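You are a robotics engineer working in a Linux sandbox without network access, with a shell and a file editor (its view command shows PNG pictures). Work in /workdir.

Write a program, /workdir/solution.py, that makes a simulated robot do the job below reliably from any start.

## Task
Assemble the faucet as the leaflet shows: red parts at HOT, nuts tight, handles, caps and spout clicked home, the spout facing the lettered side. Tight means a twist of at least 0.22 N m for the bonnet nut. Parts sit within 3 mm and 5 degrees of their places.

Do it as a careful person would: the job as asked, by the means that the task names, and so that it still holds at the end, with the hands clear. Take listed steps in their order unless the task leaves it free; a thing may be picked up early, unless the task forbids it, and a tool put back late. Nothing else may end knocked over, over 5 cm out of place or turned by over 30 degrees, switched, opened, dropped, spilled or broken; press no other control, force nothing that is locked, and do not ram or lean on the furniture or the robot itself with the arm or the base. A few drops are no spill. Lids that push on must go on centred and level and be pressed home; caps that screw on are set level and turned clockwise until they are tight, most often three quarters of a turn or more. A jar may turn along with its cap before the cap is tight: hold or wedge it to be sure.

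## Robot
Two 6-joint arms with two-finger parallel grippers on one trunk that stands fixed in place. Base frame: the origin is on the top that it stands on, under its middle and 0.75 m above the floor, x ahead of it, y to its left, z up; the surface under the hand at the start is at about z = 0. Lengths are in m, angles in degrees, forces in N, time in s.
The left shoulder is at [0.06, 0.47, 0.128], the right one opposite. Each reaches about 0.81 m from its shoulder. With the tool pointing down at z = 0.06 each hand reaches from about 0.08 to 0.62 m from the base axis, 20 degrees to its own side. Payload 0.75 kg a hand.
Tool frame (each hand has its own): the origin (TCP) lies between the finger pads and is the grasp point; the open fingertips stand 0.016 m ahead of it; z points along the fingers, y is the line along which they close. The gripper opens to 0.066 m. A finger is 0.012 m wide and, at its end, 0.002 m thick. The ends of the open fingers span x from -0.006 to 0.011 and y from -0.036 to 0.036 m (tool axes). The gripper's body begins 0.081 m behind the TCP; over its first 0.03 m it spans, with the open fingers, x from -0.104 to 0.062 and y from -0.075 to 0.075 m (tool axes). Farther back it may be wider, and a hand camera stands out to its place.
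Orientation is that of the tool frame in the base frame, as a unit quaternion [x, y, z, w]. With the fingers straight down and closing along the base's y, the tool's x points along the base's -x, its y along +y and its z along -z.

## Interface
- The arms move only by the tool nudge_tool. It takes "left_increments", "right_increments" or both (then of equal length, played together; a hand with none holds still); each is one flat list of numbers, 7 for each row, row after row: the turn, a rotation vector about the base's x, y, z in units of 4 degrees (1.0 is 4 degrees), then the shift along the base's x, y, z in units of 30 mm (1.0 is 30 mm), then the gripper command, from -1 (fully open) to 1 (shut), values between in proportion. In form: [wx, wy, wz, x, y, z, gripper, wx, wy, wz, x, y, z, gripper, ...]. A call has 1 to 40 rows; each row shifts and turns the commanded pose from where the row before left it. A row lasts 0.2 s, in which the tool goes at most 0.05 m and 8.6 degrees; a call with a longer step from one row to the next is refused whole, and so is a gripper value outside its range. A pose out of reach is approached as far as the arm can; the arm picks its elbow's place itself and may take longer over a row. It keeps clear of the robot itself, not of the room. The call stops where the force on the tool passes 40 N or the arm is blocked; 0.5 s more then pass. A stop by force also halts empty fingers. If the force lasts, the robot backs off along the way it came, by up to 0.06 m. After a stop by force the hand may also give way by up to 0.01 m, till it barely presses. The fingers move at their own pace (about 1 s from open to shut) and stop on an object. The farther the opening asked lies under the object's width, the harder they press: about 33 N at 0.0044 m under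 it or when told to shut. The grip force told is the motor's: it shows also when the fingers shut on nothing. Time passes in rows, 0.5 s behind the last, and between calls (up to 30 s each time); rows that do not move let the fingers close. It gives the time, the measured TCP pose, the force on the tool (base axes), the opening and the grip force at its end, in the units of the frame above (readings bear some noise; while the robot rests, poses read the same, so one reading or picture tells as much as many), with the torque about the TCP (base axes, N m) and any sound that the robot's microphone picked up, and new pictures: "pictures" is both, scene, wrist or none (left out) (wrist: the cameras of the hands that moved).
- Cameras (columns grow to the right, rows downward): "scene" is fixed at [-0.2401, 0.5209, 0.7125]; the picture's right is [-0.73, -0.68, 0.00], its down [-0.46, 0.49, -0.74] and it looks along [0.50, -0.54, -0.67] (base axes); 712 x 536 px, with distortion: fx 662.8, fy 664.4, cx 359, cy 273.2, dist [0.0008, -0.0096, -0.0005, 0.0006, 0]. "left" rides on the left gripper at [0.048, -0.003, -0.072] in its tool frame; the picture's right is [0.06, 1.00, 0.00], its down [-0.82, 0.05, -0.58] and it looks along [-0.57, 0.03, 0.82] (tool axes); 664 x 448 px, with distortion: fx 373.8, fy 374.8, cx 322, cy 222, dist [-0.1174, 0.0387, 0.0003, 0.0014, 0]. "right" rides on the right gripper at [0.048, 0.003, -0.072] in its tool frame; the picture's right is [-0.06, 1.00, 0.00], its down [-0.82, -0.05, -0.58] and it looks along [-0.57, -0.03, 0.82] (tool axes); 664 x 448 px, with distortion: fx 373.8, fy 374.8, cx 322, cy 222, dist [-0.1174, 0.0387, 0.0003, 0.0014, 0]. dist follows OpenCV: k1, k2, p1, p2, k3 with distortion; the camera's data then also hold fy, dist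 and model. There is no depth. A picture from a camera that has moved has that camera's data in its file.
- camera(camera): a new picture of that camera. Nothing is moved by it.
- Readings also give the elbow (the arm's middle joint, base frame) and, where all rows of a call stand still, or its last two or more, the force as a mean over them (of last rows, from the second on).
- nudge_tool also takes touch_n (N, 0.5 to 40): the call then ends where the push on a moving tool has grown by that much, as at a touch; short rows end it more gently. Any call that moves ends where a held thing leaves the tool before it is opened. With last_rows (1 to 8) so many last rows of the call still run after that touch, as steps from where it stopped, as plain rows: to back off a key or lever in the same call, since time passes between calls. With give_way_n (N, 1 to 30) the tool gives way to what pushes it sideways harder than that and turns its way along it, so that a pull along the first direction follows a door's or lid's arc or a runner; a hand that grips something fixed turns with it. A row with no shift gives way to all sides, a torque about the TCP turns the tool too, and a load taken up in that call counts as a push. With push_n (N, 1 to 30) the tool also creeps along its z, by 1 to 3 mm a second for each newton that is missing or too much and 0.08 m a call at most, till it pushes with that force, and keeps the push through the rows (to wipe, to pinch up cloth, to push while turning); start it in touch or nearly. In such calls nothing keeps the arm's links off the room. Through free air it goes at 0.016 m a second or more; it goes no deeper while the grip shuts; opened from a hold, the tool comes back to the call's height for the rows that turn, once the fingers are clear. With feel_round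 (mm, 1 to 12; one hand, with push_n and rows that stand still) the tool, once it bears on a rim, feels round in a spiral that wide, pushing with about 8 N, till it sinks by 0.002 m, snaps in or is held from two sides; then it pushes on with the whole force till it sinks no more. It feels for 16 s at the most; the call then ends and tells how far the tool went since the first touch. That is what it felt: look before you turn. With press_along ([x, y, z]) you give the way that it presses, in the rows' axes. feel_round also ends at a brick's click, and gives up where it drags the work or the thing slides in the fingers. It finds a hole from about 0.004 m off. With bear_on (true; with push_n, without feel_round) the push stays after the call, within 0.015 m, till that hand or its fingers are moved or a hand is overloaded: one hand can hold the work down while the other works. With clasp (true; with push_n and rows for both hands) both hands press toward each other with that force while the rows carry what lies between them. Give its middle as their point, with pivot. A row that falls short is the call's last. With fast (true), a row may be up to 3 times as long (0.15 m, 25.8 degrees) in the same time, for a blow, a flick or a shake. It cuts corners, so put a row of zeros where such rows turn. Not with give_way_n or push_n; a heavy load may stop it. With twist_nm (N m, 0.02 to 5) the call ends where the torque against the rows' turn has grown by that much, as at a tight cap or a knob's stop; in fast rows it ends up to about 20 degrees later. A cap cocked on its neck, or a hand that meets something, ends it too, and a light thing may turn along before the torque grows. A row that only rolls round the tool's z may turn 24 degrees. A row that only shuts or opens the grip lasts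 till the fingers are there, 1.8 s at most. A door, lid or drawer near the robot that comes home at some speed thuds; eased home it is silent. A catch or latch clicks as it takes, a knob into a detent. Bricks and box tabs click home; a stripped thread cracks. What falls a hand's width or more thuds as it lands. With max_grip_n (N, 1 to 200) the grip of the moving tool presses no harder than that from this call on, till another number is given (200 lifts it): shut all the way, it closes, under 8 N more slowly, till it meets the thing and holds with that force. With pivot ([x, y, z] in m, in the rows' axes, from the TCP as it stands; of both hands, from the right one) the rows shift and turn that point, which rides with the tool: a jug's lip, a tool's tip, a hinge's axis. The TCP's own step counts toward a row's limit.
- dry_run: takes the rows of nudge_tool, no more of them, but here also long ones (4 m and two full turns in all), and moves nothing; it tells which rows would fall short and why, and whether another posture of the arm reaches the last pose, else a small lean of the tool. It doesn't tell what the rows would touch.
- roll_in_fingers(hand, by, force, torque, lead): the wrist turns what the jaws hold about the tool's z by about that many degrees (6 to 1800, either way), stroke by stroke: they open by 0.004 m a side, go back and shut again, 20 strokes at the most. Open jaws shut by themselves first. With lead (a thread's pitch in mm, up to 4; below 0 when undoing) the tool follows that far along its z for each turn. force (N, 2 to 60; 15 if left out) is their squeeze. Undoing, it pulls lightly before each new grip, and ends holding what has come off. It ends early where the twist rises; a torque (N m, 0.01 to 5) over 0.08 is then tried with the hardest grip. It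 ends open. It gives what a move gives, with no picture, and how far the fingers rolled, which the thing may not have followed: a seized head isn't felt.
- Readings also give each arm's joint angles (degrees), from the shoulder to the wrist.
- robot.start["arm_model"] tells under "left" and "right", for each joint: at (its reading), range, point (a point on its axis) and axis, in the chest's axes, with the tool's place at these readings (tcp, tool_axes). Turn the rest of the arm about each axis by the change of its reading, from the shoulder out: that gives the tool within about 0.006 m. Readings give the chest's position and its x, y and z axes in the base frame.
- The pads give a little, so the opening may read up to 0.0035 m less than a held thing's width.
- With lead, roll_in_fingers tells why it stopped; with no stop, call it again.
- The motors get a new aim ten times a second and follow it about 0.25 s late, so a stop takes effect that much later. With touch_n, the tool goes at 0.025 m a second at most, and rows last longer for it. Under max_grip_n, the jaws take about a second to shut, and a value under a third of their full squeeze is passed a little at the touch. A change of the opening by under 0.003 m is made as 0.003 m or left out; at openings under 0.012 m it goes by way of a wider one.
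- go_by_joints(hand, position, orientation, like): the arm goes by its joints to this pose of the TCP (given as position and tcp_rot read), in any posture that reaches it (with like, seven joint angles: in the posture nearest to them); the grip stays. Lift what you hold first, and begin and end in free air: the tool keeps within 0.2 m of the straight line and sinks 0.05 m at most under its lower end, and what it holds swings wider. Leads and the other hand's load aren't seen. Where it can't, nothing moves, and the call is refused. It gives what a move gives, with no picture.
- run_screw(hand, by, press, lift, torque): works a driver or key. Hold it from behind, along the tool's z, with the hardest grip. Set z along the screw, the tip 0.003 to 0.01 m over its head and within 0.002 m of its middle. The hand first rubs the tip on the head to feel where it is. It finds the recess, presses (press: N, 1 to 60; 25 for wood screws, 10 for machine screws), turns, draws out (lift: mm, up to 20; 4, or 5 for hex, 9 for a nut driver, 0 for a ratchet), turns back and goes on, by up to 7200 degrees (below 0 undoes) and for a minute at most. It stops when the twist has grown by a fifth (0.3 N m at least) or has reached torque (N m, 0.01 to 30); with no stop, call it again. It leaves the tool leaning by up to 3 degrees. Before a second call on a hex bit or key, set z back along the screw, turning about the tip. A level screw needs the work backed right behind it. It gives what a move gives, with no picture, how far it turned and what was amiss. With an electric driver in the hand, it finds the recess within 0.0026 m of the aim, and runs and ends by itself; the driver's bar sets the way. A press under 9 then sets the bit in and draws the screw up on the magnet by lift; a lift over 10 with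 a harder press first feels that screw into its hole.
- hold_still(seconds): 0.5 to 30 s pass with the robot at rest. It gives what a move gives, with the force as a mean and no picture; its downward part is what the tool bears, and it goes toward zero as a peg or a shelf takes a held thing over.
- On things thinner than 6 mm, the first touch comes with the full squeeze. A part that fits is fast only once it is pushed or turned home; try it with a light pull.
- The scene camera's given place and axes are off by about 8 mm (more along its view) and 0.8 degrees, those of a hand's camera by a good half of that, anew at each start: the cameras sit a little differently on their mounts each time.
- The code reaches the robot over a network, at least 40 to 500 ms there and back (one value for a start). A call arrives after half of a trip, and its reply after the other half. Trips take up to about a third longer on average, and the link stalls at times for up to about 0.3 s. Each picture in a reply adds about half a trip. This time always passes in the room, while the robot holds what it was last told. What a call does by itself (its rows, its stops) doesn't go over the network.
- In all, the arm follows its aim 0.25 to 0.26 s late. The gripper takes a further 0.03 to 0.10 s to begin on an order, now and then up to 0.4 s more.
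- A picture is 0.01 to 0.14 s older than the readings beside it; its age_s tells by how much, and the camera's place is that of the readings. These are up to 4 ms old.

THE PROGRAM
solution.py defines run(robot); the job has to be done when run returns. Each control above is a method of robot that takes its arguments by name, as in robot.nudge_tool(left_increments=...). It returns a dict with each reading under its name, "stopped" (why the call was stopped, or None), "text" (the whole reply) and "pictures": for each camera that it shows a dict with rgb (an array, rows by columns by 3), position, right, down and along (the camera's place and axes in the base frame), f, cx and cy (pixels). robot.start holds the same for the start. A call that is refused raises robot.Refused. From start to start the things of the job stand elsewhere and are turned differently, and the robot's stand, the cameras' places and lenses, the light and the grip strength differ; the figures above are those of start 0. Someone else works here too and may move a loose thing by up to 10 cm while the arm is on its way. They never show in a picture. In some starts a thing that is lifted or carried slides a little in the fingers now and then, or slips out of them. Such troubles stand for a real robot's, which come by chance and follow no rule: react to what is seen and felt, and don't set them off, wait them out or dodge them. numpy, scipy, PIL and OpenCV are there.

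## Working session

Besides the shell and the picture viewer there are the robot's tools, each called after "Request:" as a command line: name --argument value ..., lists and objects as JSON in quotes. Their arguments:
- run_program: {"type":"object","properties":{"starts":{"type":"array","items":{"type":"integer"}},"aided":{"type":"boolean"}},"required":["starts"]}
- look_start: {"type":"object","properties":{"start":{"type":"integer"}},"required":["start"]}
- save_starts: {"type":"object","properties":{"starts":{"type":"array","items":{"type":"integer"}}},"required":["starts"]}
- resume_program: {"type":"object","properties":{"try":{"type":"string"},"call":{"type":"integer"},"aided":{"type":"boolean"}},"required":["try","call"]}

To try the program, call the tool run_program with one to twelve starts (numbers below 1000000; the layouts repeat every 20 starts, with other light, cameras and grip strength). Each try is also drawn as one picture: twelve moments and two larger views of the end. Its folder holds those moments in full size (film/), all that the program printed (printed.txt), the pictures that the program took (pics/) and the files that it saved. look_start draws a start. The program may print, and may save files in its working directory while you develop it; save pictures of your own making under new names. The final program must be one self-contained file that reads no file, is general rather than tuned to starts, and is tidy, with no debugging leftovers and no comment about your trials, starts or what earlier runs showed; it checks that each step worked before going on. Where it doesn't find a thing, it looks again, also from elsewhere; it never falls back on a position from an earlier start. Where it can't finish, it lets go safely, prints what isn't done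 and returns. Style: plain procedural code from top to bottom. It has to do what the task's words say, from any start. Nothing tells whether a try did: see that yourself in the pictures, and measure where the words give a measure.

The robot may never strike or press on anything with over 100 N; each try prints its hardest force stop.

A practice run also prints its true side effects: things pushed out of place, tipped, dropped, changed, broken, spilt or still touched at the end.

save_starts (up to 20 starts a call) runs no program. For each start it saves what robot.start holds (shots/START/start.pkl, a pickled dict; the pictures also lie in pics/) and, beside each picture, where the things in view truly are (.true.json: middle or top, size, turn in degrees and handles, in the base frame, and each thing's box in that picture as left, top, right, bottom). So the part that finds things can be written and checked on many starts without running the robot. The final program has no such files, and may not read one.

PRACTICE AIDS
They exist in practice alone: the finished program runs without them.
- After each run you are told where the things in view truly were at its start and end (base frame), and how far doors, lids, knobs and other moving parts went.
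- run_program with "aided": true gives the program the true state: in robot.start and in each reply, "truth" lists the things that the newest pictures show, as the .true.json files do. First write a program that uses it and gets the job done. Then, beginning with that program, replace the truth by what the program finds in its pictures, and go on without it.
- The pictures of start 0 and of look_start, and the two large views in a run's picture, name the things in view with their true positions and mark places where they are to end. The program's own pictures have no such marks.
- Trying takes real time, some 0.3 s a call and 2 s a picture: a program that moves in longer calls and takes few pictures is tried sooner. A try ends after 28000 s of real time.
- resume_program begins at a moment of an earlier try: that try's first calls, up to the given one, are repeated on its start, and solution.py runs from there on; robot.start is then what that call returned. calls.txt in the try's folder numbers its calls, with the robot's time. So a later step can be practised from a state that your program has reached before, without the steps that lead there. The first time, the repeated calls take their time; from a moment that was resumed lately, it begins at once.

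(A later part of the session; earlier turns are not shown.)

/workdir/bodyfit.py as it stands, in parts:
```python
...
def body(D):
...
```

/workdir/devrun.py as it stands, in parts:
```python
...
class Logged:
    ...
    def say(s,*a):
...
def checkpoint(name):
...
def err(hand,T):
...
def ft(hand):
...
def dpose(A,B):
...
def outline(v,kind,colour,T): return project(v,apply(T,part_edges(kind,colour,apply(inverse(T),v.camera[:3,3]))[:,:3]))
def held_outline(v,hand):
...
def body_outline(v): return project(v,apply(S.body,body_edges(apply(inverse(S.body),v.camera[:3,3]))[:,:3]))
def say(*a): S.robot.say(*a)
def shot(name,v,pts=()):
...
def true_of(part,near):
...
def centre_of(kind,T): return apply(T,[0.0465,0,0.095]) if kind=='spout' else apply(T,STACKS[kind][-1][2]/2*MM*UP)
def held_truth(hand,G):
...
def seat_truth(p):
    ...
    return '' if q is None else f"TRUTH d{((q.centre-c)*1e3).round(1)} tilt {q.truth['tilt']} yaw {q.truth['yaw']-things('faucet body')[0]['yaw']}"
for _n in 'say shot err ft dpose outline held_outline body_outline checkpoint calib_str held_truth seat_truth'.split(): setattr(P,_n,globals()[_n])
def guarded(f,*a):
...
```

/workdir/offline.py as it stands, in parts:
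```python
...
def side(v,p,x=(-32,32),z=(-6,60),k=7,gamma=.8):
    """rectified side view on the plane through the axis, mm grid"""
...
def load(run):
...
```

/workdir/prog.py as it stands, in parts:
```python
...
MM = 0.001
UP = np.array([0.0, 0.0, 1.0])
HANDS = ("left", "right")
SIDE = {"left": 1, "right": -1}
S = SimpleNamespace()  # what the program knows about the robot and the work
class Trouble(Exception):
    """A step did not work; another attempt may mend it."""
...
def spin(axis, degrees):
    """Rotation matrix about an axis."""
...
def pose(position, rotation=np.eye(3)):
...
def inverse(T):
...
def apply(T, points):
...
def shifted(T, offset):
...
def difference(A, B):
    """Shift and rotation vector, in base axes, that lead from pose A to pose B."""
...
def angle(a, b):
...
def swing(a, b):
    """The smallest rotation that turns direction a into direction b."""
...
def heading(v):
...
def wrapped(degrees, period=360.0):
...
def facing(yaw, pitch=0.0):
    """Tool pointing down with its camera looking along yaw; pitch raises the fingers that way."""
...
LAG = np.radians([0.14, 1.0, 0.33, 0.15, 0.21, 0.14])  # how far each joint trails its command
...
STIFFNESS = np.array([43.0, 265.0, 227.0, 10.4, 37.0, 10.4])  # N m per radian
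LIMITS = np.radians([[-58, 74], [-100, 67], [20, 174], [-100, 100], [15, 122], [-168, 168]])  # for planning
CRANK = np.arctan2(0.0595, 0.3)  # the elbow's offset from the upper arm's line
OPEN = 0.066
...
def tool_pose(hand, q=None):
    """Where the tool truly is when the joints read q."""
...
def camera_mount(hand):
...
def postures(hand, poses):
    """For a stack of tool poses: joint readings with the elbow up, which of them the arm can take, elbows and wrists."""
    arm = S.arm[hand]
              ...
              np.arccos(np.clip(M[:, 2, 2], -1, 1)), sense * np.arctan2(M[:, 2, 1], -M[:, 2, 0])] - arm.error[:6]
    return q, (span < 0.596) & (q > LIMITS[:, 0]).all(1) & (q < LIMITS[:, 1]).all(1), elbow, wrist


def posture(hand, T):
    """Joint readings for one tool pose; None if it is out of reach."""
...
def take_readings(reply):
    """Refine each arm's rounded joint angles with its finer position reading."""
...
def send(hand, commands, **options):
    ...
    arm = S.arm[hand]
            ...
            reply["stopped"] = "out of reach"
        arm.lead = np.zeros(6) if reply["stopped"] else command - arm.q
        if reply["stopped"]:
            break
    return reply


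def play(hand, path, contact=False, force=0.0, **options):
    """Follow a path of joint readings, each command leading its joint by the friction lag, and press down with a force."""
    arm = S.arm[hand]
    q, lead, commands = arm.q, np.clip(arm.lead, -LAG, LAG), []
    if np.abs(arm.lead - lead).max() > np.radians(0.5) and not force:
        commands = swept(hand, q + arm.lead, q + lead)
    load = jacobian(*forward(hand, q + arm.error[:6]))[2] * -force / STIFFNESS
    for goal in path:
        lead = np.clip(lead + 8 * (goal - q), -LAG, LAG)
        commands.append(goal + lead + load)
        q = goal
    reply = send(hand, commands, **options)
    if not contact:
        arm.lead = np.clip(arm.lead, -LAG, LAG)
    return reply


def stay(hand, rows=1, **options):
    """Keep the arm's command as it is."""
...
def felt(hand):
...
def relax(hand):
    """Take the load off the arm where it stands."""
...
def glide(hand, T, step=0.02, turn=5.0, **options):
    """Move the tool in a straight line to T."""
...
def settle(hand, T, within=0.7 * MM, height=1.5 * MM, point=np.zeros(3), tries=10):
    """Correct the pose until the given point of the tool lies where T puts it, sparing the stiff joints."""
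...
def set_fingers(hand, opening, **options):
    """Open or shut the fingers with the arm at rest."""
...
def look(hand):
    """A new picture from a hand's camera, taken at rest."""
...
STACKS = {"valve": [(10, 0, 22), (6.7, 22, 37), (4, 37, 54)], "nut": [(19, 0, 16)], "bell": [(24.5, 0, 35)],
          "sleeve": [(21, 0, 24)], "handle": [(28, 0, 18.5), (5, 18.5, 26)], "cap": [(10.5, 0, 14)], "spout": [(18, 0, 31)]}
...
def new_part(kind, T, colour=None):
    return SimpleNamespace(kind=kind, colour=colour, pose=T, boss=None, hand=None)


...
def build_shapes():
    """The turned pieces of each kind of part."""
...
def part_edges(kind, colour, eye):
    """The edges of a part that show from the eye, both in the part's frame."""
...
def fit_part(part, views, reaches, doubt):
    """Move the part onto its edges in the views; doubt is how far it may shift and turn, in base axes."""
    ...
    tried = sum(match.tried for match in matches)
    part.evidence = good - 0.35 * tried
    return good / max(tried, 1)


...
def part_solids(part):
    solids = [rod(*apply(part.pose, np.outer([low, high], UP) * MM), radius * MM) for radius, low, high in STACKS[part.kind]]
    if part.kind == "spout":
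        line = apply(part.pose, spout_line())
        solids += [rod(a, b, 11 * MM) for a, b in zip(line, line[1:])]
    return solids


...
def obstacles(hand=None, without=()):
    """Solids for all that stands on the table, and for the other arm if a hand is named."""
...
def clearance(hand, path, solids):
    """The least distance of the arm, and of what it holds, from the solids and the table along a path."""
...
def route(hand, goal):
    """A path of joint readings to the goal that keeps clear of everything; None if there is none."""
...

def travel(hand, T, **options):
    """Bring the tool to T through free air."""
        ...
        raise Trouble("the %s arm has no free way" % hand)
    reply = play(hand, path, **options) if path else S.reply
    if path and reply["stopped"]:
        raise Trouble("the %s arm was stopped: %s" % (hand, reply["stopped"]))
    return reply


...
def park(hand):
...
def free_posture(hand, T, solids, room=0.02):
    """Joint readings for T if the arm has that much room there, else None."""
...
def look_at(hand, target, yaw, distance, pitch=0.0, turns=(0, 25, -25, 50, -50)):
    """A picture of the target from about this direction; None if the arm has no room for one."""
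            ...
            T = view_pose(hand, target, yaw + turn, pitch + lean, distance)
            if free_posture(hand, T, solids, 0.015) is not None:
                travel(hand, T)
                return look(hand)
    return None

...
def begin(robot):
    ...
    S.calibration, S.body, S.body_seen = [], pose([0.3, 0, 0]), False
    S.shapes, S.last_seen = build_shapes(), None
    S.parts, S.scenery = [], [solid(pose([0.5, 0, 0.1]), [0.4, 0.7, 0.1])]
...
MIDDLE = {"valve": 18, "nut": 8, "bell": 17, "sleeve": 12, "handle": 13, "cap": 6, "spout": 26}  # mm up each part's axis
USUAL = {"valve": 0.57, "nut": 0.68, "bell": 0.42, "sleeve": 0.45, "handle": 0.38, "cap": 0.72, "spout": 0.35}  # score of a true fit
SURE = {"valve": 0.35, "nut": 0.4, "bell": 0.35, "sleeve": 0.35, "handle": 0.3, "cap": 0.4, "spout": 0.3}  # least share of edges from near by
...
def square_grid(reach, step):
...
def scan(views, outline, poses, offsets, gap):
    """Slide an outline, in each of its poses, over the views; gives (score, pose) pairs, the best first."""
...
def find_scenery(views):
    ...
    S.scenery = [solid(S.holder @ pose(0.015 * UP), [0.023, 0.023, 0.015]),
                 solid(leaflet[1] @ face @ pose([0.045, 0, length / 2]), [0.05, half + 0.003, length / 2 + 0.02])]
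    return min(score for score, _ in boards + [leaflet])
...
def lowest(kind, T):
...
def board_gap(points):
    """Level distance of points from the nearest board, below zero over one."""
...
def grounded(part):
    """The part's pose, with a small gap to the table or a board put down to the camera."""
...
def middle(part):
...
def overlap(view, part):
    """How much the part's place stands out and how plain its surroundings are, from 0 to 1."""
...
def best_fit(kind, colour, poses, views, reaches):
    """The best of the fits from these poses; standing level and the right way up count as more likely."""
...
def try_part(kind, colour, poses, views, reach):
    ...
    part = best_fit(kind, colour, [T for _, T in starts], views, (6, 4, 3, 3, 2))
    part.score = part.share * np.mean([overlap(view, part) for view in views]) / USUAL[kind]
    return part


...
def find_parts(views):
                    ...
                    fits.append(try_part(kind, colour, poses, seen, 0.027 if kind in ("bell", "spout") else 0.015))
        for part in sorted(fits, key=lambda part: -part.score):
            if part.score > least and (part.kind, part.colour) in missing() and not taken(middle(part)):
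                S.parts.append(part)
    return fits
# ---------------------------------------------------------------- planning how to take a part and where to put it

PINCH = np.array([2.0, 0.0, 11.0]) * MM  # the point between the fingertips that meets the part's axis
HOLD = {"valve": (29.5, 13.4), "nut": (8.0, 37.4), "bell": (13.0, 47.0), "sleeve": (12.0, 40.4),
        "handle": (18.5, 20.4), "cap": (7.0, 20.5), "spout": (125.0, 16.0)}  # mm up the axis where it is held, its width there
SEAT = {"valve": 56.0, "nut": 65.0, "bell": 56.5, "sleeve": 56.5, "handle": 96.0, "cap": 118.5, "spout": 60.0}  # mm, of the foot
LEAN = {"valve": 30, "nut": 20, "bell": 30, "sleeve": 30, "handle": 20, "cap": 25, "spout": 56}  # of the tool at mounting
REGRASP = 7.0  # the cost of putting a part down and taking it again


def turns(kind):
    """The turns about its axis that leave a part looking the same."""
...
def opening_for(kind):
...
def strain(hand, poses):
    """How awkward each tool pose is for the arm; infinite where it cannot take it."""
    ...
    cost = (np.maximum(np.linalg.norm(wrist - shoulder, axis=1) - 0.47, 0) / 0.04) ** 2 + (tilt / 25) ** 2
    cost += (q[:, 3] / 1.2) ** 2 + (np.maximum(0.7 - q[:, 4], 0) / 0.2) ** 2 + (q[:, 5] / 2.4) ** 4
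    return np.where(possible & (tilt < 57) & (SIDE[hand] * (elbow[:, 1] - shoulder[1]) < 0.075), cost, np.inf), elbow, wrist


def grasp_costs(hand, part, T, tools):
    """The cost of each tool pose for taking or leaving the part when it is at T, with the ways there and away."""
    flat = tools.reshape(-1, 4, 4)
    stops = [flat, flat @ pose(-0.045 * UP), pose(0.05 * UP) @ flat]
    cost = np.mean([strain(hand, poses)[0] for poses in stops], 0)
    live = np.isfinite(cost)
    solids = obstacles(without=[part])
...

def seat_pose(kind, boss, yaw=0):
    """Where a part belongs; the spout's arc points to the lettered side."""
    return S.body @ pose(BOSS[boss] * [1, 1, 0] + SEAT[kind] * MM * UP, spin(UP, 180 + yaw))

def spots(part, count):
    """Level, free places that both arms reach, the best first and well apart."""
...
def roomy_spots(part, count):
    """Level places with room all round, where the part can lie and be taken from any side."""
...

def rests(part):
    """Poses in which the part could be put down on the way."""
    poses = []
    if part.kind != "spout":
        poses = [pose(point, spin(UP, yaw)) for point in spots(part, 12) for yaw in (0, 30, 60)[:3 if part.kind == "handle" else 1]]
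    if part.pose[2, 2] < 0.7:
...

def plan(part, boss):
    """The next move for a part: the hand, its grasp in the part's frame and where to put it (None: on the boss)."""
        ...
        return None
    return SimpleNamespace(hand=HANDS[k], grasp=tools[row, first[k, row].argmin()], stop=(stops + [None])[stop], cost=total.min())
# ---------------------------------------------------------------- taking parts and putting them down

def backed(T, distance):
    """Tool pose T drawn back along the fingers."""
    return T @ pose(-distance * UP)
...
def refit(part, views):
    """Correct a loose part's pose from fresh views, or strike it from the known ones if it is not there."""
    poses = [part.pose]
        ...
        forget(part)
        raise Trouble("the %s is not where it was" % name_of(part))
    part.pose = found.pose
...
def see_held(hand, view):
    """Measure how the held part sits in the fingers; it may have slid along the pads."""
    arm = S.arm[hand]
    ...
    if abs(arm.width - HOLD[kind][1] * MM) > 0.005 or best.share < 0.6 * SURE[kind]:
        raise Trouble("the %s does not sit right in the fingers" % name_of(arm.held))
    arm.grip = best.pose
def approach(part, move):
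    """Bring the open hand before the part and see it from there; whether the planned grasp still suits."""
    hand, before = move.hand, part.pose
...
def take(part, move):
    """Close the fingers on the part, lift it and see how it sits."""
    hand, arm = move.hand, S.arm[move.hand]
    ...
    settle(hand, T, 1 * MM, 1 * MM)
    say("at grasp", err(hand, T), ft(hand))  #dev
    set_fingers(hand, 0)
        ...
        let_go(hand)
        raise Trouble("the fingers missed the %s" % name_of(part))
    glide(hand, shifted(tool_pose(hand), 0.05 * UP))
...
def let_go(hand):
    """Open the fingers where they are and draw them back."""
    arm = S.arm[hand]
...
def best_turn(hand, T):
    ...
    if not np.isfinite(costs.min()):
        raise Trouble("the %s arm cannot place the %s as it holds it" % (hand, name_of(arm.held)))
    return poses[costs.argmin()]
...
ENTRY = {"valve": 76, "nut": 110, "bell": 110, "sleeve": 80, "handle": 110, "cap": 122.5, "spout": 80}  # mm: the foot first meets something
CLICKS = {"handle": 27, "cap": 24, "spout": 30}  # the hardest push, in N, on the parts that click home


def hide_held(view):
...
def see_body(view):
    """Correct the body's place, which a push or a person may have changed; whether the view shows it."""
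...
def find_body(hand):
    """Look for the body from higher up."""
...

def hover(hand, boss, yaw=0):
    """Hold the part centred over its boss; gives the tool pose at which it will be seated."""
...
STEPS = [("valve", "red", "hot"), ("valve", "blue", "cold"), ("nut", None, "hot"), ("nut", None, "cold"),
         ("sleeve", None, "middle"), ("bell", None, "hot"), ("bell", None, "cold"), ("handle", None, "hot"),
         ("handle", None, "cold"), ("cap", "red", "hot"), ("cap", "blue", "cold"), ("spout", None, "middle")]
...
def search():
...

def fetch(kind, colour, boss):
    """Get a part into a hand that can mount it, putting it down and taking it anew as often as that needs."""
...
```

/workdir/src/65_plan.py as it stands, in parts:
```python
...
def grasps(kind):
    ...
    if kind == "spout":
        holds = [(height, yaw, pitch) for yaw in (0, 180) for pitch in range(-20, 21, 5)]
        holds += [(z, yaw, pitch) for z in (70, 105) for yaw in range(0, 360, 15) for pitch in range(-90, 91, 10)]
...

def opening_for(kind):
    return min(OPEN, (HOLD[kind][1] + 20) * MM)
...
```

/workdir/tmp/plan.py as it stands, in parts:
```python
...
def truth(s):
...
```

View /workdir/tmp/a.png

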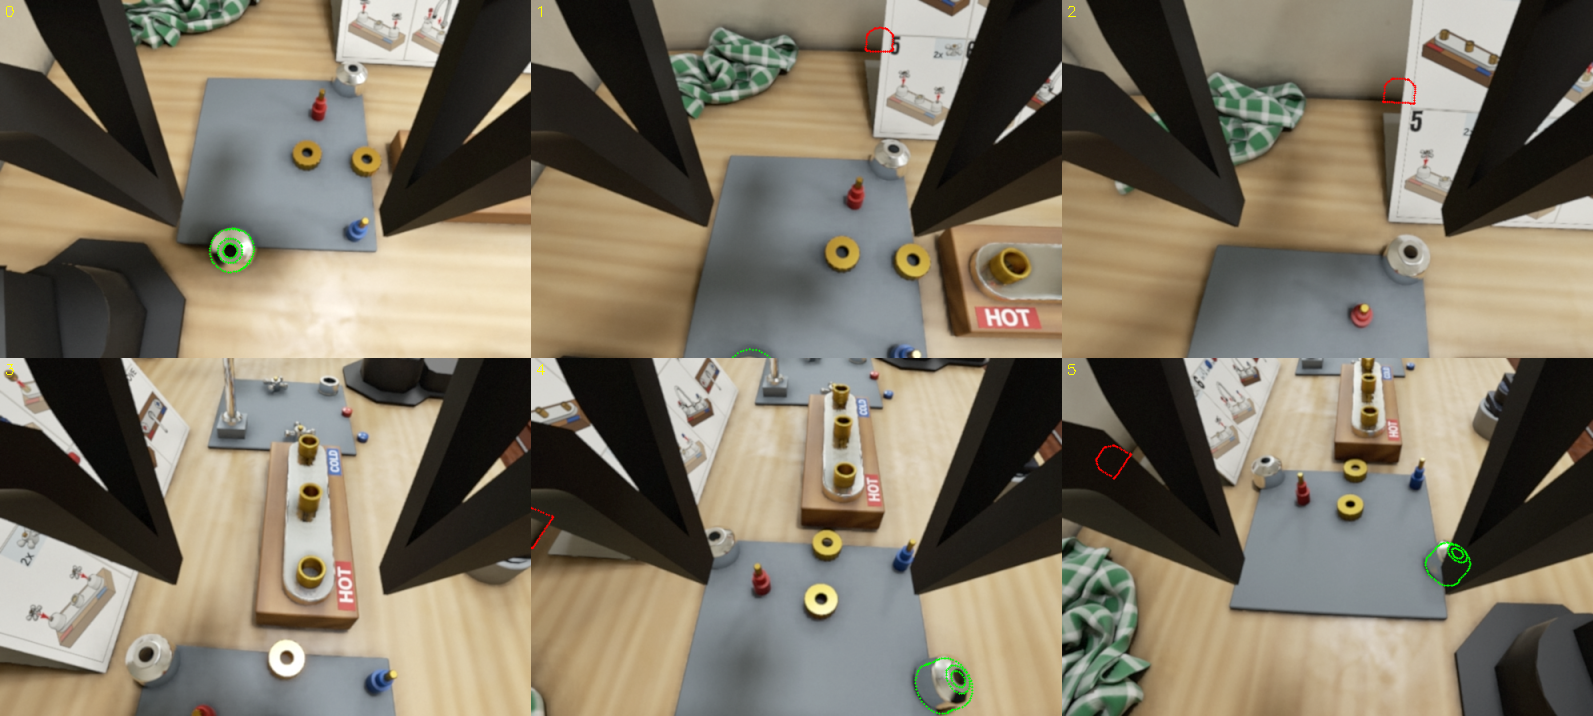

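```bash
cd /workdir && python3 - <<'E'
import re
def sub(f,a,b,n=1):
    s=open(f).read(); assert s.count(a)>=1,(f,a); 
    if n==1: assert s.count(a)==1,(f,a,s.count(a))
    open(f,'w').write(s.replace(a,b))
# arm
f='src/20_arm.py'
sub(f,"LIMITS = np.radians([[-58, 74], [-100, 67], [20, 174], [-100, 100], [15, 122], [-168, 168]])  # for planning",
      "LIMITS = np.radians([[-60, 75.5], [-100, 69], [20, 174], [-102, 102], [13, 123], [-170, 170]])")
sub(f,"(span < 0.596)","(span < 0.598)")
sub(f,"""        arm.lead = np.zeros(6) if reply["stopped"] else command - arm.q
        if reply["stopped"]:
            break
    return reply
""","""        arm.lead = np.zeros(6) if reply["stopped"] else command - arm.q
        if reply["stopped"]:
            break
    check_grip(hand)
    return reply


def check_grip(hand):
    \"\"\"Notice when a part has slipped out of the fingers.\"\"\"
    arm = S.arm[hand]
    part = arm.held
    if part is not None and (arm.width < 3 * MM or "left the" in (S.reply["stopped"] or "")):
        part.pose, arm.held = tool_pose(hand) @ arm.grip, None
        forget(part)
        raise Trouble("the %s slipped out of the fingers" % name_of(part))
""")
sub(f,"""    if not contact:
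        arm.lead = np.clip(arm.lead, -LAG, LAG)
    return reply
""","""    if not contact:
        arm.lead = np.clip(arm.lead, -LAG, LAG)
        if reply["stopped"]:
            raise Trouble("the %s arm was stopped" % hand)
    return reply
""")
f='src/50_paths.py'
sub(f,'''def travel(hand, T, **options):''','''def travel(hand, T):''')
sub(f,"""    reply = play(hand, path, **options) if path else S.reply
    if path and reply["stopped"]:
        raise Trouble("the %s arm was stopped: %s" % (hand, reply["stopped"]))
    return reply
""","""    if path:
        play(hand, path)
""")
sub(f,"""            if free_posture(hand, T, solids, 0.015) is not None:
                travel(hand, T)
                return look(hand)
""","""            goal = free_posture(hand, T, solids, 0.015)
            if goal is not None and route(hand, goal) is not None:
                travel(hand, T)
                return look(hand)
""")
f='src/55_calib.py'
sub(f,"S.shapes, S.last_seen = build_shapes(), None","S.shapes, S.last_seen, S.phantoms, S.spoilt, S.attempt = build_shapes(), None, [], [], []")
f='src/45_parts.py'
sub(f,"boss=None, hand=None)","boss=None, hand=None, clicked=False)")
sub(f,"""    part.evidence = good - 0.35 * tried
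""","""    part.evidence, part.tried = good - 0.35 * tried, tried
""")
f='src/60_find.py'
sub(f,"pose([0.045, 0, length / 2]), [0.05, half + 0.003, length / 2 + 0.02])]","pose([0.145, 0, length / 2]), [0.15, half + 0.003, length / 2 + 0.02])]")
sub(f,"""    part.score = part.share * np.mean([overlap(view, part) for view in views]) / USUAL[kind]
    return part
""","""    part.score = part.share * min(part.tried / 70, 1) * np.mean([overlap(view, part) for view in views]) / USUAL[kind]
    part.score *= 0.7 ** sum(other.kind == kind and np.linalg.norm(middle(other) - middle(part)) < 0.02 for other in S.phantoms)
    return part


def likelihood(part):
    \"\"\"A fit's score, lowered where a part would seldom be found that way.\"\"\"
    astray = board_gap([middle(part)])[0] > 0.03
    return part.score * (0.85 if astray else 1) * (0.85 if part.pose[2, 2] < 0.9 else 1)
""")
sub(f,"sorted(fits, key=lambda part: -part.score)","sorted(fits, key=likelihood, reverse=True)")
sub(f,"""                S.parts.append(part)
    return fits""","""                S.parts.append(part)
    return fits  #dev

""")
f='src/65_plan.py'
sub(f,"REGRASP = 7.0  # the cost of putting a part down and taking it again","REGRASP = 7.0  # the cost of putting a part down and taking it again\nSTANDOFF = 0.05  # how far the hand keeps off before and after a grasp")
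sub(f,"""    cost += (q[:, 3] / 1.2) ** 2 + (np.maximum(0.7 - q[:, 4], 0) / 0.2) ** 2 + (q[:, 5] / 2.4) ** 4
    return np.where(possible & (tilt < 57) & (SIDE[hand] * (elbow[:, 1] - shoulder[1]) < 0.075), cost, np.inf), elbow, wrist
""","""    cost += (q[:, 3] / 1.2) ** 2 + (np.maximum(0.7 - q[:, 4], 0) / 0.2) ** 2 + (q[:, 5] / 2.4) ** 4
    cost += np.maximum(2 - np.minimum(q - LIMITS[:, 0], LIMITS[:, 1] - q).min(1) / 0.04, 0) ** 2
    return np.where(possible & (tilt < 57) & (SIDE[hand] * (elbow[:, 1] - shoulder[1]) < 0.075), cost, np.inf), elbow, wrist
""")
sub(f,"""    stops = [flat, flat @ pose(-0.045 * UP), pose(0.05 * UP) @ flat]
    cost = np.mean([strain(hand, poses)[0] for poses in stops], 0)
""","""    stops = [flat, flat @ pose(-STANDOFF * UP), pose(STANDOFF * UP) @ flat]
    cost = np.mean([strain(hand, poses)[0] for poses in stops], 0)
    for other, failed in S.spoilt:
        apart = (flat - failed)[:, :3] / [0.4, 0.4, 0.4, 0.03]
        cost += 4 * (other == hand) * np.exp(-(apart ** 2).sum((1, 2)))
""")
sub(f,'''def seat_pose(kind, boss, yaw=0):''','''def seat_pose(kind, boss):''')
sub(f,"spin(UP, 180 + yaw))","spin(UP, 180))")
sub(f,"""    poses = []
    if part.kind != "spout":
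        poses = [""","""    if part.kind == "spout":
        poses = [seat_pose("spout", "middle") @ pose(0.003 * UP, spin(UP, yaw)) for yaw in range(0, 360, 20)]
    else:
        poses = [""")
sub(f,"cost=total.min())\n","cost=total.min())\n\n\n")
E
cat > src/70_grasp.py <<'E'
# ---------------------------------------------------------------- taking parts and putting them down

def backed(T, distance):
    """Tool pose T drawn back along the fingers."""
    return T @ pose(-distance * UP)


def tool_yaw(T):
    return heading(np.cross(T[:3, 1], UP))


def other_hand(hand):
    return HANDS[1 - HANDS.index(hand)]


def name_of(part):
    return " ".join(filter(None, (part.colour, part.kind)))


def forget(part):
    """Strike a part from the known ones, so that it is looked for again."""
    S.parts = [other for other in S.parts if other is not part]
    S.last_seen = middle(part)


def alike(kind, T, model):
    """Of the poses in which the part looks as it does at T, the one turned most like the model."""
    if kind in ("handle", "spout"):
        return max(T @ turns(kind), key=lambda other: other[:3, 0] @ model[:3, 0])
    return pose(T[:3, 3], swing(model[:3, 2], T[:3, 2]) @ model[:3, :3])


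def refit(part, views):
    """Correct a loose part's pose from fresh views, or strike it from the known ones if it is not there."""
    poses = [part.pose]
    if part.kind == "cap":
        poses.append(part.pose @ pose(2 * MIDDLE["cap"] * MM * UP, spin([1, 0, 0], 180)))
    ranked = scan(views, lambda eye: part_edges(part.kind, part.colour, eye), poses, square_grid(0.012, 0.002), 4)
    found = best_fit(part.kind, part.colour, [T for _, T in ranked], views, (14, 9, 6, 4, 3, 3))
    say("refit", name_of(part), round(found.share, 2), dpose(part.pose, found.pose), "tilt", round(angle(found.pose[:3, 2], UP)), pose_truth(found))  #dev
    for view in views: shot("refit", view, [outline(view, part.kind, part.colour, found.pose)])  #dev
    if found.share < SURE[part.kind]:
        forget(part)
        S.phantoms.append(part)
        raise Trouble("the %s is not where it was" % name_of(part))
    part.pose = alike(part.kind, found.pose, part.pose)


def see_held(hand, view):
    """Measure how the held part sits in the fingers; it may have slid along the pads."""
    arm = S.arm[hand]
    inner = SimpleNamespace(**vars(view))
    inner.camera = camera_mount(hand)
    kind, colour = arm.held.kind, arm.held.colour
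    hinge = pose(apply(arm.grip, MIDDLE[kind] * MM * UP) if kind != "spout" else PINCH)
    firm = new_part(kind, arm.grip, colour)
    firm.share = fit_part(firm, [inner], (12, 8, 5, 3, 3), [2 * MM, 0.3 * MM, 0.6 * MM, 0.02, 0.03, 0.05])
    firm.evidence += 0.2 * abs(firm.evidence) + 6
    poses = [hinge @ pose([0, 0, z], spin([0, 1, 0], tilt)) @ inverse(hinge) @ arm.grip
             for z in (-0.003, 0, 0.003, 0.006, 0.009) for tilt in (-24, -12, 0, 12, 24)]
    fits = [firm]
    for _, T in scan([inner], lambda eye: part_edges(kind, colour, eye), poses, np.outer(np.arange(-4, 5), [1.5 * MM, 0, 0]), 4)[:3]:
        fits.append(new_part(kind, T, colour))
        fits[-1].share = fit_part(fits[-1], [inner], (12, 8, 5, 3, 3), [4 * MM, 0.3 * MM, 4 * MM, 0.02, 0.2, 0.1])
    best = max(fits, key=lambda fit: fit.evidence)
    say("held", round(best.share, 2), "firm" if best is firm else "LOOSE", dpose(arm.grip, best.pose), [round(f.evidence) for f in fits], ft(hand), held_truth(hand, best.pose))  #dev
    shot("held", view, [outline(view, kind, colour, view.tool @ best.pose)])  #dev
    if abs(arm.width - HOLD[kind][1] * MM) > 0.005 or best.share < 0.6 * SURE[kind]:
        raise Trouble("the %s does not sit right in the fingers" % name_of(arm.held))
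    arm.grip = best.pose


def approach(part, move):
    """Bring the open hand before the part and see it from there; whether the planned grasp still suits."""
    hand, T = move.hand, grounded(part) @ move.grasp
    S.attempt = [(hand, T)]
    park(other_hand(hand))
    S.arm[hand].opening = opening_for(part.kind)
    views = [look_at(hand, apply(T, PINCH), tool_yaw(T), 0.2 + 0.08 * (part.kind == "spout"), turns=(70, -70, 45, -45, 100, -100))]
    travel(hand, backed(T, STANDOFF))
    views = [view for view in views if view is not None] + [look(hand)]
    refit(part, views)
    fit_part(part, views[-1:], (5, 3, 3), [3 * MM, 3 * MM, 1 * MM, 1e-3, 1e-3, 0.03 if part.kind == "handle" else 1e-3])
    change = difference(T, part.pose @ move.grasp)
    return np.linalg.norm(change[:3]) < 0.01 and np.linalg.norm(change[3:]) < np.radians(8)


def take(part, move):
    """Close the fingers on the part, lift it and see how it sits."""
    hand, arm = move.hand, S.arm[move.hand]
    T = part.pose @ move.grasp
    glide(hand, backed(T, 0.025))
    settle(hand, backed(T, 0.025), 1.5 * MM, 4 * MM)
    glide(hand, backed(T, 0.002), 0.008)
    settle(hand, T, 1 * MM, 1 * MM, tries=6)
    say("at grasp", err(hand, T), ft(hand))  #dev
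    if np.linalg.norm(tool_pose(hand)[:3, 3] - T[:3, 3]) > 0.004:
        raise Trouble("the fingers do not get round the %s" % name_of(part))
    set_fingers(hand, 0)
    say("shut", err(hand, T), ft(hand))  #dev
    if abs(arm.width - HOLD[part.kind][1] * MM) > 0.005:
        set_fingers(hand, opening_for(part.kind))
        forget(part)
        S.phantoms.append(part)
        raise Trouble("the fingers missed the %s" % name_of(part))
    grip = inverse(tool_pose(hand)) @ part.pose
    R = swing(grip[:3, 2], grip[:3, 2] * [1, 0, 1]) @ grip[:3, :3]
    centre = apply(move.grasp, PINCH)
    arm.grip = pose(apply(grip, centre) * [1, 0, 1] - R @ centre, R)
    arm.held, part.hand, part.boss = part, hand, None
    glide(hand, shifted(T, STANDOFF * UP))
    see_held(hand, look(hand))


def draw_back(hand):
    """Move the empty fingers away from what is between them."""
    T = tool_pose(hand)
    for goal in (backed(T, 0.045), shifted(T, 0.045 * UP), backed(T, 0.025), shifted(T, 0.025 * UP)):
        if posture(hand, goal) is not None:
            glide(hand, goal)
            return


def let_go(hand):
    """Open the fingers where they are and draw them back."""
    arm = S.arm[hand]
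    part, arm.held = arm.held, None
    part.pose, part.hand = tool_pose(hand) @ arm.grip, None
    relax(hand)
    set_fingers(hand, max(opening_for(part.kind), min(OPEN, arm.width + 0.012)))
    draw_back(hand)


def best_turn(hand, places):
    """Of these places and the poses that look like them, the one in which the arm best leaves its part."""
    arm = S.arm[hand]
    poses = np.array([T @ turns(arm.held.kind) for T in places])
    costs = np.array([grasp_costs(hand, arm.held, same[0], same @ inverse(arm.grip)) for same in poses])
    if not np.isfinite(costs.min()):
        raise Trouble("the %s arm cannot place the %s as it holds it" % (hand, name_of(arm.held)))
    place = poses[np.unravel_index(costs.argmin(), costs.shape)]
    S.attempt = [(hand, place @ inverse(arm.grip))]
    return place


def set_down(hand, place, margin=0.009):
    """Lower the held part onto the table from this far above its place, and let go."""
    arm = S.arm[hand]
    part, T = arm.held, place @ inverse(arm.grip)
    travel(hand, shifted(T, STANDOFF * UP))
    glide(hand, shifted(T, margin * UP))
    settle(hand, shifted(T, margin * UP), 2 * MM, 3 * MM)
    glide(hand, shifted(T, -0.01 * UP), 0.003, contact=True, touch_n=4)
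    say("down", err(hand, T), ft(hand))  #dev
    let_go(hand)
    part.pose = grounded(part)


def put_down(hand, place):
    """Carry the held part to a place on the table and set it down there."""
    arm = S.arm[hand]
    travel(hand, shifted(best_turn(hand, [place]) @ inverse(arm.grip), STANDOFF * UP))
    see_held(hand, look(hand))
    set_down(hand, best_turn(hand, [place]))


E
python3 - <<'E'
s=open('/workdir/src/75_mount.py').read()
head=s[:s.index('def hover(')]
tail='''def hover(hand, place):
    """Hold the part centred over a place, given in the body's frame; gives the tool pose that seats it there."""
    arm = S.arm[hand]
    kind = arm.held.kind
    lift = (ENTRY[kind] + 12 - SEAT[kind]) * MM * UP
    place = inverse(S.body) @ best_turn(hand, [S.body @ place])
    for _ in range(5):
        T = S.body @ place @ inverse(arm.grip)
        travel(hand, shifted(T, lift))
        view = look(hand)
        see_held(hand, view)
        if not see_body(view):
            find_body(hand)
            continue
        aimed, T = T, S.body @ place @ inverse(arm.grip)
        shot("hover", view, [body_outline(view), held_outline(view, hand)])  #dev
        if np.linalg.norm(apply(T, arm.grip[:3, 3]) - apply(aimed, arm.grip[:3, 3])) < 0.003:
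            settle(hand, shifted(T, lift), 0.7 * MM, 4 * MM, arm.grip[:3, 3])
            return T
    raise Trouble("the %s cannot be brought over its place" % name_of(arm.held))


def sink(hand, T, hardest):
    """Lower the tool to T, leaning on it by degrees where it is held up; gives the height left and whether it clicked."""
    force, height = 0.0, tool_pose(hand)[2, 3] - T[2, 3]
    for _ in range(60):
        step = 0.001 if force else 0.004
        reply = glide(hand, shifted(T, max(height - step, -0.001) * UP), 0.003, contact=True, force=force)
        gained, height = height - (tool_pose(hand)[2, 3] - T[2, 3]), tool_pose(hand)[2, 3] - T[2, 3]
        say("   sink", force, err(hand, T), ft(hand))  #dev
        if reply.get("heard") == "snap":
            return height, True
        force = force + 3 if gained < 0.0012 or height < 0.001 else max(force - 3, 0.0)
        if reply["stopped"] or height < -0.004 or max(force, felt(hand)[2] - 6) > (hardest if height < 0.007 else 12):
            break
    return height, False


def seat(hand, place, hardest):
    """Lower the held part onto a place on the body, press it with up to this force and let go."""
    arm = S.arm[hand]
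    part, place = arm.held, inverse(S.body) @ place
    for offset in [(0, 0), (0, 0), (1.5, 0), (-1.5, 0), (0, 1.5), (0, -1.5)]:
        T = shifted(hover(hand, place), np.array([*offset, 0]) * MM)
        height, part.clicked = sink(hand, T, hardest)
        if part.clicked or height < (0.005 if part.kind in CLICKS else 0.0025):
            let_go(hand)
            return
        say("STUCK", height)  #dev
        relax(hand)
        glide(hand, shifted(T, (ENTRY[part.kind] + 12 - SEAT[part.kind]) * MM * UP), 0.008)
    raise Trouble("the %s does not go onto its place" % name_of(part))


def measure(part):
    """Look at a mounted part from two sides; gives its height over its seat, its lean and its turn."""
    home = seat_pose(part.kind, part.boss)
    target = apply(home, (STACKS[part.kind][-1][2] - 5 if part.kind != "spout" else 110) * MM * UP)
    hand = min(HANDS, key=lambda hand: np.linalg.norm(tool_pose(hand)[:3, 3] - target))
    yaw, distance = tool_yaw(tool_pose(hand)), 0.25 if part.kind == "spout" else 0.17
    views = [look_at(hand, target, yaw + turn, distance, 10) for turn in (-35, 35)]
    views = [view for view in views if view is not None]
    if not views or not (see_body(views[-1]) or see_body(views[0])):
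        raise Trouble("the %s cannot be checked" % name_of(part))
    home, fits = seat_pose(part.kind, part.boss), []
    for height in (0, 3, 6, 10, 15, 20):
        fits.append(new_part(part.kind, pose(home[:3, 3] + height * MM * UP, spin(UP, heading(part.pose[:3, 0]))), part.colour))
        fits[-1].share = fit_part(fits[-1], views, (8, 5, 3, 3), [1.5 * MM, 1.5 * MM, 4 * MM, 0.04, 0.04, 0.15])
    found = max(fits, key=lambda fit: fit.evidence)
    say("measure", name_of(part), round(found.share, 2), dpose(home, alike(part.kind, found.pose, home)), [round(f.evidence) for f in fits], seat_truth(part))  #dev
    for view in views: shot("measure", view, [outline(view, part.kind, part.colour, found.pose)])  #dev
    if found.share < 0.55 * SURE[part.kind] and not part.clicked:
        forget(part)
        raise Trouble("the %s is not on its place" % name_of(part))
    part.pose = alike(part.kind, found.pose, home)
    return part.pose[2, 3] - home[2, 3], angle(part.pose[:3, 2], UP), wrapped(heading(part.pose[:3, 0]) - heading(home[:3, 0]))


def come_over(part, height, point, pitches, opening):
    """Bring a hand just over a mounted part; gives it and the pose that puts this point of the tool on the axis at this height."""
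    for _ in range(3):
        home = seat_pose(part.kind, part.boss)
        tools = np.array([home @ pose(height * MM * UP, facing(yaw, pitch)) @ pose(-point)
                          for yaw in range(0, 360, 15) for pitch in pitches])
        costs = np.array([grasp_costs(hand, part, home, tools) + postures(hand, tools)[0][:, 5] ** 2 for hand in HANDS])
        if not np.isfinite(costs.min()):
            break
        k, turn = np.unravel_index(costs.argmin(), costs.shape)
        hand, grasp = HANDS[k], inverse(S.body) @ tools[turn]
        S.attempt = [(hand, tools[turn])]
        park(other_hand(hand))
        S.arm[hand].opening = opening
        travel(hand, shifted(tools[turn], 0.03 * UP))
        if see_body(look(hand)):
            return hand, S.body @ grasp
        find_body(hand)
    raise Trouble("no hand gets over the %s" % name_of(part))


def roll(part, height, by):
    """Roll the nut in the fingers; gives how far, and whether it ended at the torque that counts as tight."""
    hand, T = come_over(part, height + HOLD["nut"][0] + 1, PINCH * [0, 0, 1], [0], 0.056)
    glide(hand, backed(T, 0.002), 0.008)
    settle(hand, T, 0.6 * MM, 1.2 * MM)
    reply = S.robot.roll_in_fingers(hand=hand, by=by, force=20, torque=0.3 if by > 0 else 0.5, lead=1.5 * np.sign(by))
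    take_readings(reply)
    say("rolled", reply["fingers rolled"], reply["strokes"], err(hand, T), ft(hand))  #dev
    set_fingers(hand, 0.056)
    glide(hand, backed(T, 0.03))
    return abs(reply["fingers rolled"]), "rose to the torque" in (reply["stopped"] or "")


def tighten(part):
    """Roll the nut down until the twist has twice in a row risen to the torque asked for."""
    rolled, stops = 0.0, 0
    for _ in range(10):
        turned_by, tight = roll(part, max(4.6 - rolled / 240, 0), 360)
        rolled, stops = rolled + turned_by, (stops + 1 if turned_by < 45 else 1) * tight
        if stops == 2:
            return
    raise Trouble("the nut does not come tight")


def press(part):
    """Push a handle or a cap home with the shut fingertips."""
    hand, T = come_over(part, STACKS[part.kind][-1][2], TIP, range(-20, 21, 5), 0.0)
    glide(hand, shifted(T, 0.012 * UP))
    settle(hand, shifted(T, 0.012 * UP), 0.7 * MM, 3 * MM, TIP)
    part.clicked = sink(hand, T, 30)[1]
    relax(hand)
    glide(hand, shifted(T, 0.04 * UP))
    set_fingers(hand, OPEN)


'''
head=head.replace('''CLICKS = {"handle": 27, "cap": 24, "spout": 30}  # the hardest push, in N, on the parts that click home
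''','''CLICKS = {"handle": 27, "cap": 24, "spout": 30}  # the hardest push, in N, on the parts that click home
TIP = np.array([2.3, 0.0, 16.3]) * MM  # the end of the shut fingers
''')
open('/workdir/src/75_mount.py','w').write(head+tail)
s=open('/workdir/src/90_main.py').read()
head=s[:s.index('def fetch(')]
tail='''def loose(kind, colour):
    return [part for part in S.parts if (part.kind, part.colour, part.boss) == (kind, colour, None)]


def fetch(kind, colour, boss):
    """Get a part into a hand that can mount it, putting it down and taking it anew as often as that needs."""
    for _ in range(8):
        if not loose(kind, colour):
            search()
        moves = [(plan(part, boss), part) for part in loose(kind, colour)]
        moves = [(move, part) for move, part in moves if move is not None]
        if not moves:
            for part in loose(kind, colour):
                forget(part)
                S.phantoms.append(part)
            raise Trouble("no %s is found within reach" % kind)
        move, part = min(moves, key=lambda pair: pair[0].cost)
        say("PLAN", name_of(part), boss, move.hand, round(move.cost, 1), "tilt", round(angle((part.pose @ move.grasp)[:3, 2], -UP)), "at", (part.pose[:3, 3] * 1e3).round(), "to", None if move.stop is None else (move.stop[:3, 3] * 1e3).round())  #dev
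        if not approach(part, move):
            continue
        take(part, move)
        if move.stop is None:
            return move.hand
        if kind == "spout" and move.stop[2, 2] > 0.9:
            seat(move.hand, move.stop, 6)
        else:
            put_down(move.hand, move.stop)
    raise Trouble("the %s cannot be brought to hand" % kind)


def mount(kind, colour, boss):
    """Do one step of the leaflet, or what is left of it, and check it."""
    part = next((part for part in S.parts if (part.kind, part.boss) == (kind, boss)), None)
    if part is None:
        hand = fetch(kind, colour, boss)
        part = S.arm[hand].held
        seat(hand, shifted(seat_pose(kind, boss), 0.005 * (kind == "nut") * UP), CLICKS.get(kind, 6))
        part.boss = boss
    if kind == "nut":
        tighten(part)
    height, lean, turn = measure(part)
    if kind in ("handle", "cap") and not part.clicked and height < 0.007 and abs(turn) < 4:
        press(part)
        height, lean, turn = measure(part)
    say("RESULT", name_of(part), boss, part.clicked, round(height * 1e3, 1), round(lean, 1), round(turn, 1))  #dev
    if not part.clicked and (height > 0.0025 or lean > 4.5 or kind in CLICKS):
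        if kind == "nut":
            roll(part, height / MM, -(5.5 - height / MM) * 240)
        part.boss = None
        raise Trouble("the %s does not sit right" % name_of(part))


def recover():
    """After trouble: bring the hands into free air, and set down what they still hold."""
    S.spoilt, S.attempt = S.spoilt + S.attempt, []
    for hand, arm in S.arm.items():
        part = arm.held
        if part is None:
            if clearance(hand, [arm.q], obstacles(hand)) < 0.01:
                relax(hand)
                draw_back(hand)
            arm.opening = OPEN
            continue
        relax(hand)
        if clearance(hand, [arm.q], obstacles(hand)) < 0.005:
            glide(hand, shifted(tool_pose(hand), 0.03 * UP))
        part.pose = tool_pose(hand) @ arm.grip
        if part.kind == "spout":
            places = [S.holder @ pose(0.009 * UP, spin(UP, yaw)) for yaw in range(0, 360, 15)]
        else:
            places = [pose(point) for point in spots(part, 6) + roomy_spots(part, 6)]
        set_down(hand, best_turn(hand, places + lying(part)), 0.035)
        forget(part)


def insist(action, *arguments):
    """Try an action until it works, recovering in between; gives the last trouble if it never does."""
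    S.spoilt, trouble = [], None
    for _ in range(9):
        try:
            if trouble is not None:
                recover()
            action(*arguments)
            return None
        except (Trouble, S.robot.Refused) as error:
            trouble = error
            say("TROUBLE", error, where())  #dev
    return trouble


def clear_away():
    """Leave both hands empty, open and well away from the work."""
    for hand in HANDS:
        S.arm[hand].opening = OPEN if S.arm[hand].held is None else 0.0
        park(hand)


def run(robot):
    begin(robot)
    trouble = insist(first_look)
    checkpoint("found")  #dev
    work(STEPS, trouble)


def work(left, trouble=None):
    while left and trouble is None:
        trouble = insist(mount, *left[0])
        if trouble is None:
            left = left[1:]
            checkpoint("step%d" % (len(STEPS) - len(left)))  #dev
    if left:
        insist(recover)
        print("Stopped, because %s. Not done: %s." % (trouble, ", ".join("%s (%s)" % (kind, boss) for kind, _, boss in left)))
    insist(clear_away)
    say("END", len(left))  #dev
'''
open('/workdir/src/90_main.py','w').write(head+tail)
s=open('/workdir/src/65_plan.py').read()
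a=s.index('def rests(part):'); b=s.index('def plan(')
s=s[:a]+'''def lying(part):
    """Poses in which the part could be laid on its side."""
    poses = []
    for point in roomy_spots(part, 3):
        for yaw in range(0, 360, 45):
            R = spin(UP, yaw) @ spin([1, 0, 0], 90)
            T = pose(point - R[:, 2] * MIDDLE[part.kind] * MM, R)
            poses.append(shifted(T, (point[2] - lowest(part.kind, T)) * UP))
    return poses


def rests(part):
    """Poses in which the part could be put down on the way; the spout stands only in its boss."""
    toppled = part.pose[2, 2] < 0.7
    if part.kind == "spout":
        poses = [seat_pose("spout", "middle") @ pose(0.003 * UP, spin(UP, yaw)) for yaw in range(0, 360, 20)]
    else:
        poses = [pose(point, spin(UP, yaw)) for point in spots(part, 12) + roomy_spots(part, 3 * toppled)
                 for yaw in ((0, 30, 60) if part.kind == "handle" else (0,))]
    return poses + (lying(part) if toppled else [])


'''+s[b:]
open('/workdir/src/65_plan.py','w').write(s)
s=open('/workdir/devrun.py').read()
s=s.replace("for _n in 'say shot","""def pose_truth(p):
    c=centre_of(p.kind,p.pose); q=true_of(p,c)
    return '' if q is None else f"TRUTH d{((q.centre-c)*1e3).round(1)} tilt {q.truth['tilt']}"
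def where(): return ' < '.join(f.name for f in traceback.extract_tb(sys.exc_info()[2])[::-1][:6])
for _n in 'where pose_truth say shot""")
open('/workdir/devrun.py','w').write(s)
E
cat > build.sh <<'E'
#!/bin/bash
cd /workdir; cat src/[0-9]*.py > prog.py
if [ "$1" = final ]; then grep -v '#dev$' prog.py > solution.py; fi
E
./build.sh; python3 -c "import devrun"; cat tmp/plan2.py
```

```text
from offline import *
import os
JOBS=[('valve','red','hot'),('valve','blue','cold'),('nut',None,'hot'),('nut',None,'cold'),('sleeve',None,'middle'),('bell',None,'hot'),('bell',None,'cold'),('handle',None,'hot'),('handle',None,'cold'),('cap','red','hot'),('cap','blue','cold'),('spout',None,'middle')]
for s in eval(os.environ['L']):
    vars(S).update(pickle.load(open(f'tmp/state{s}.pkl','rb'))); t0=time.time(); line=''
    for k,c,b in JOBS:
        p=[p for p in S.parts if p.kind==k and p.colour==c and p.boss is None][0]; line+=f' | {k[:2]}{b[0].upper()}'
        for _ in range(4):
            m=plan(p,b)
            if m is None: line+=' NONE'; break
            T=p.pose@m.grasp; line+=f' {m.hand[0]}{m.cost:.0f}/t{angle(T[:3,2],-UP):.0f}'
            if m.stop is None: line+=f'/{angle(m.grasp[:3,2],-UP):.0f}'+(f' z{apply(m.grasp,PINCH)[2]*1e3:.0f} y{heading(np.cross(m.grasp[:3,1],UP)):.0f}' if k=='spout' else ''); break
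            p.pose=m.stop; line+=f'>({p.pose[0,3]*100:.0f},{p.pose[1,3]*100:.0f}{"" if p.pose[2,2]>.9 else "L"})'
        p.pose=seat_pose(k,b); p.boss=b
    print(s,f'{time.time()-t0:.0f}s',S.body[:2,3],line,flush=True)
```

```bash
cd /workdir && sed -i "s/t0=time.time(); line=''/S.spoilt=[]; S.phantoms=[]; t0=time.time(); line=''/" tmp/plan2.py && L="(1,3,5,11,19)" python3 - < tmp/plan2.py
```

```text
1 9s [ 0.31 -0.07]  | vaH l5/t16/15 | vaC r25/t44>(15,-10) r3/t5/5 | nuH l2/t15/15 | nuC l9/t10>(19,0) r1/t5/5 | slM r3/t0/0 | beH l2/t15/15 | beC l10/t10>(18,2) r2/t10/10 | haH r8/t20/20 | haC r0/t0/0 | caH r12/t25/25 | caC r2/t0/0 | spM r12/t8/5 z125 y0
3 22s [ 0.31 -0.07]  | vaH l27/t7>(40,31L) l20/t45>(41,32) l5/t15/15 | vaC l11/t10>(20,0) r3/t5/5 | nuH l2/t15/15 | nuC l9/t10>(18,0) r1/t10/10 | slM r2/t5/5 | beH l3/t15/15 | beC l9/t15>(18,0) r2/t10/10 | haH r8/t20/20 | haC r0/t5/5 | caH r47/t40>(43,-42L) r28/t55>(13,4) l8/t20/20 | caC NONE | spM r12/t8/5 z125 y0
5 6s [ 0.28 -0.11]  | vaH l6/t20/20 | vaC r11/t25/25 | nuH l2/t7/20 | nuC l10/t0>(20,5) r3/t10/10 | slM r1/t0/0 | beH l3/t7/20 | beC l11/t15>(16,0) r3/t15/15 | haH r3/t20/20 | haC r0/t5/5 | caH r10/t20/20 | caC r2/t0/0 | spM r5/t2/5 z125 y180
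11 7s [ 0.3  -0.12]  | vaH l19/t12>(16,-10) r5/t15/15 | vaC l11/t10>(19,0) r3/t10/10 | nuH l4/t20/20 | nuC r9/t20/20 | slM r4/t11/20 | beH r4/t20/20 | beC r10/t25/25 | haH r3/t20/20 | haC r1/t10/10 | caH r8/t15/15 | caC r2/t0/0 | spM r6/t8/5 z125 y0
19 19s [0.31 0.03]  | vaH l2/t0/0 | vaC l11/t10>(20,-1) r3/t10/10 | nuH l0/t0/0 | nuC l10/t10>(18,0) r2/t10/10 | slM r7/t25/25 | beH l0/t0/0 | beC l7/t15/30 | haH r8/t15>(20,4) l0/t5/5 | haC r2/t10/10 | caH r41/t35>(41,-32L) r23/t55>(17,6) l4/t5/5 | caC r5/t10/10 | spM r35/t40>(31,3) l19/t30/30 z70 y45
```

```bash
cd /workdir && python3 - <<'E'
def sub(f,a,b,n=1):
    s=open(f).read(); assert s.count(a)>=1,(f,a); 
    if n==1: assert s.count(a)==1,(f,a,s.count(a))
    open(f,'w').write(s.replace(a,b))
f='src/65_plan.py'
sub(f,"\nSTANDOFF = 0.05  # how far the hand keeps off before and after a grasp","")
sub(f,'''def opening_for(kind):''','''def standoff(kind):
    """How far the hand keeps off before a grasp, and lifts after it."""
    return 0.033 if kind == "spout" else 0.05


def opening_for(kind):''')
sub(f,"flat @ pose(-STANDOFF * UP), pose(STANDOFF * UP) @ flat]","flat @ pose(-standoff(part.kind) * UP), pose(standoff(part.kind) * UP) @ flat]")
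sub(f,"holds = [(height, yaw, pitch) for yaw in (0, 180) for pitch in range(-20, 21, 5)]","holds = [(z, yaw, pitch) for z in (height, 117) for yaw in (0, 180) for pitch in range(-20, 21, 5)]")
f='src/70_grasp.py'
sub(f,"backed(T, STANDOFF)","backed(T, standoff(part.kind))")
sub(f,"shifted(T, STANDOFF * UP)","shifted(T, standoff(part.kind) * UP)",2)
sub(f,"STANDOFF * UP","standoff(arm.held.kind) * UP")
E
./build.sh; L="(1,19)" python3 - < tmp/plan2.py; cat > tmp/t.py <<'E'
from offline import *
vars(S).update(pickle.load(open(f'tmp/state3.pkl','rb'))); S.spoilt=[]
print(S.body[:3,3])
for p in S.parts: print(p.kind,p.colour,(middle(p)*1e3).round(),round(angle(p.pose[:3,2],UP)))
p=[p for p in S.parts if p.kind=='cap' and p.colour=='blue'][0]
S.parts=[q for q in S.parts if q.kind in('cap','spout')]
tools=grasps('cap')
for h in HANDS:
    c=grasp_costs(h,p,grounded(p),grounded(p)@tools).min(1); print(h,[(k*5-180,round(x,1)) for k,x in enumerate(c) if np.isfinite(x)])
E
python3 - < tmp/t.py
```

```text
1 10s [ 0.31 -0.07]  | vaH l5/t16/15 | vaC r25/t44>(15,-10) r3/t5/5 | nuH l2/t15/15 | nuC l9/t10>(19,0) r1/t5/5 | slM r3/t0/0 | beH l2/t15/15 | beC l10/t10>(18,2) r2/t10/10 | haH r8/t20/20 | haC r0/t0/0 | caH r12/t25/25 | caC r2/t0/0 | spM r14/t8/5 z125 y0
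19 20s [0.31 0.03]  | vaH l2/t0/0 | vaC l11/t10>(20,-1) r3/t10/10 | nuH l0/t0/0 | nuC l10/t10>(18,0) r2/t10/10 | slM r7/t25/25 | beH l0/t0/0 | beC l7/t15/30 | haH r8/t15>(20,4) l0/t5/5 | haC r2/t10/10 | caH r41/t35>(41,-32L) r23/t55>(17,6) l4/t5/5 | caC r5/t10/10 | spM r29/t40>(31,3) l16/t30/30 z70 y45
[ 0.31 -0.07  0.  ]
valve red [497. 257.  12.] 93
valve blue [285. 113.  27.] 0
cap blue [ 199. -246.    7.] 173
cap red [ 200. -342.   14.] 180
spout None [ 450. -284.   37.] 3
bell None [286. 311.  26.] 0
handle None [ 337. -302.   21.] 0
nut None [334. 235.  16.] 0
sleeve None [ 302. -476.   19.] 0
bell None [435. 121.  26.] 0
handle None [ 356. -408.   22.] 0
nut None [348. 120.  16.] 0
left []
right [(-180, np.float64(0.9)), (-175, np.float64(1.6)), (-170, np.float64(2.8)), (-165, np.float64(3.9)), (-160, np.float64(4.7)), (-155, np.float64(5.8)), (-150, np.float64(7.8)), (145, np.float64(5.6)), (150, np.float64(3.8)), (155, np.float64(1.8)), (160, np.float64(1.2)), (165, np.float64(0.8)), (170, np.float64(0.4)), (175, np.float64(0.4))]
```

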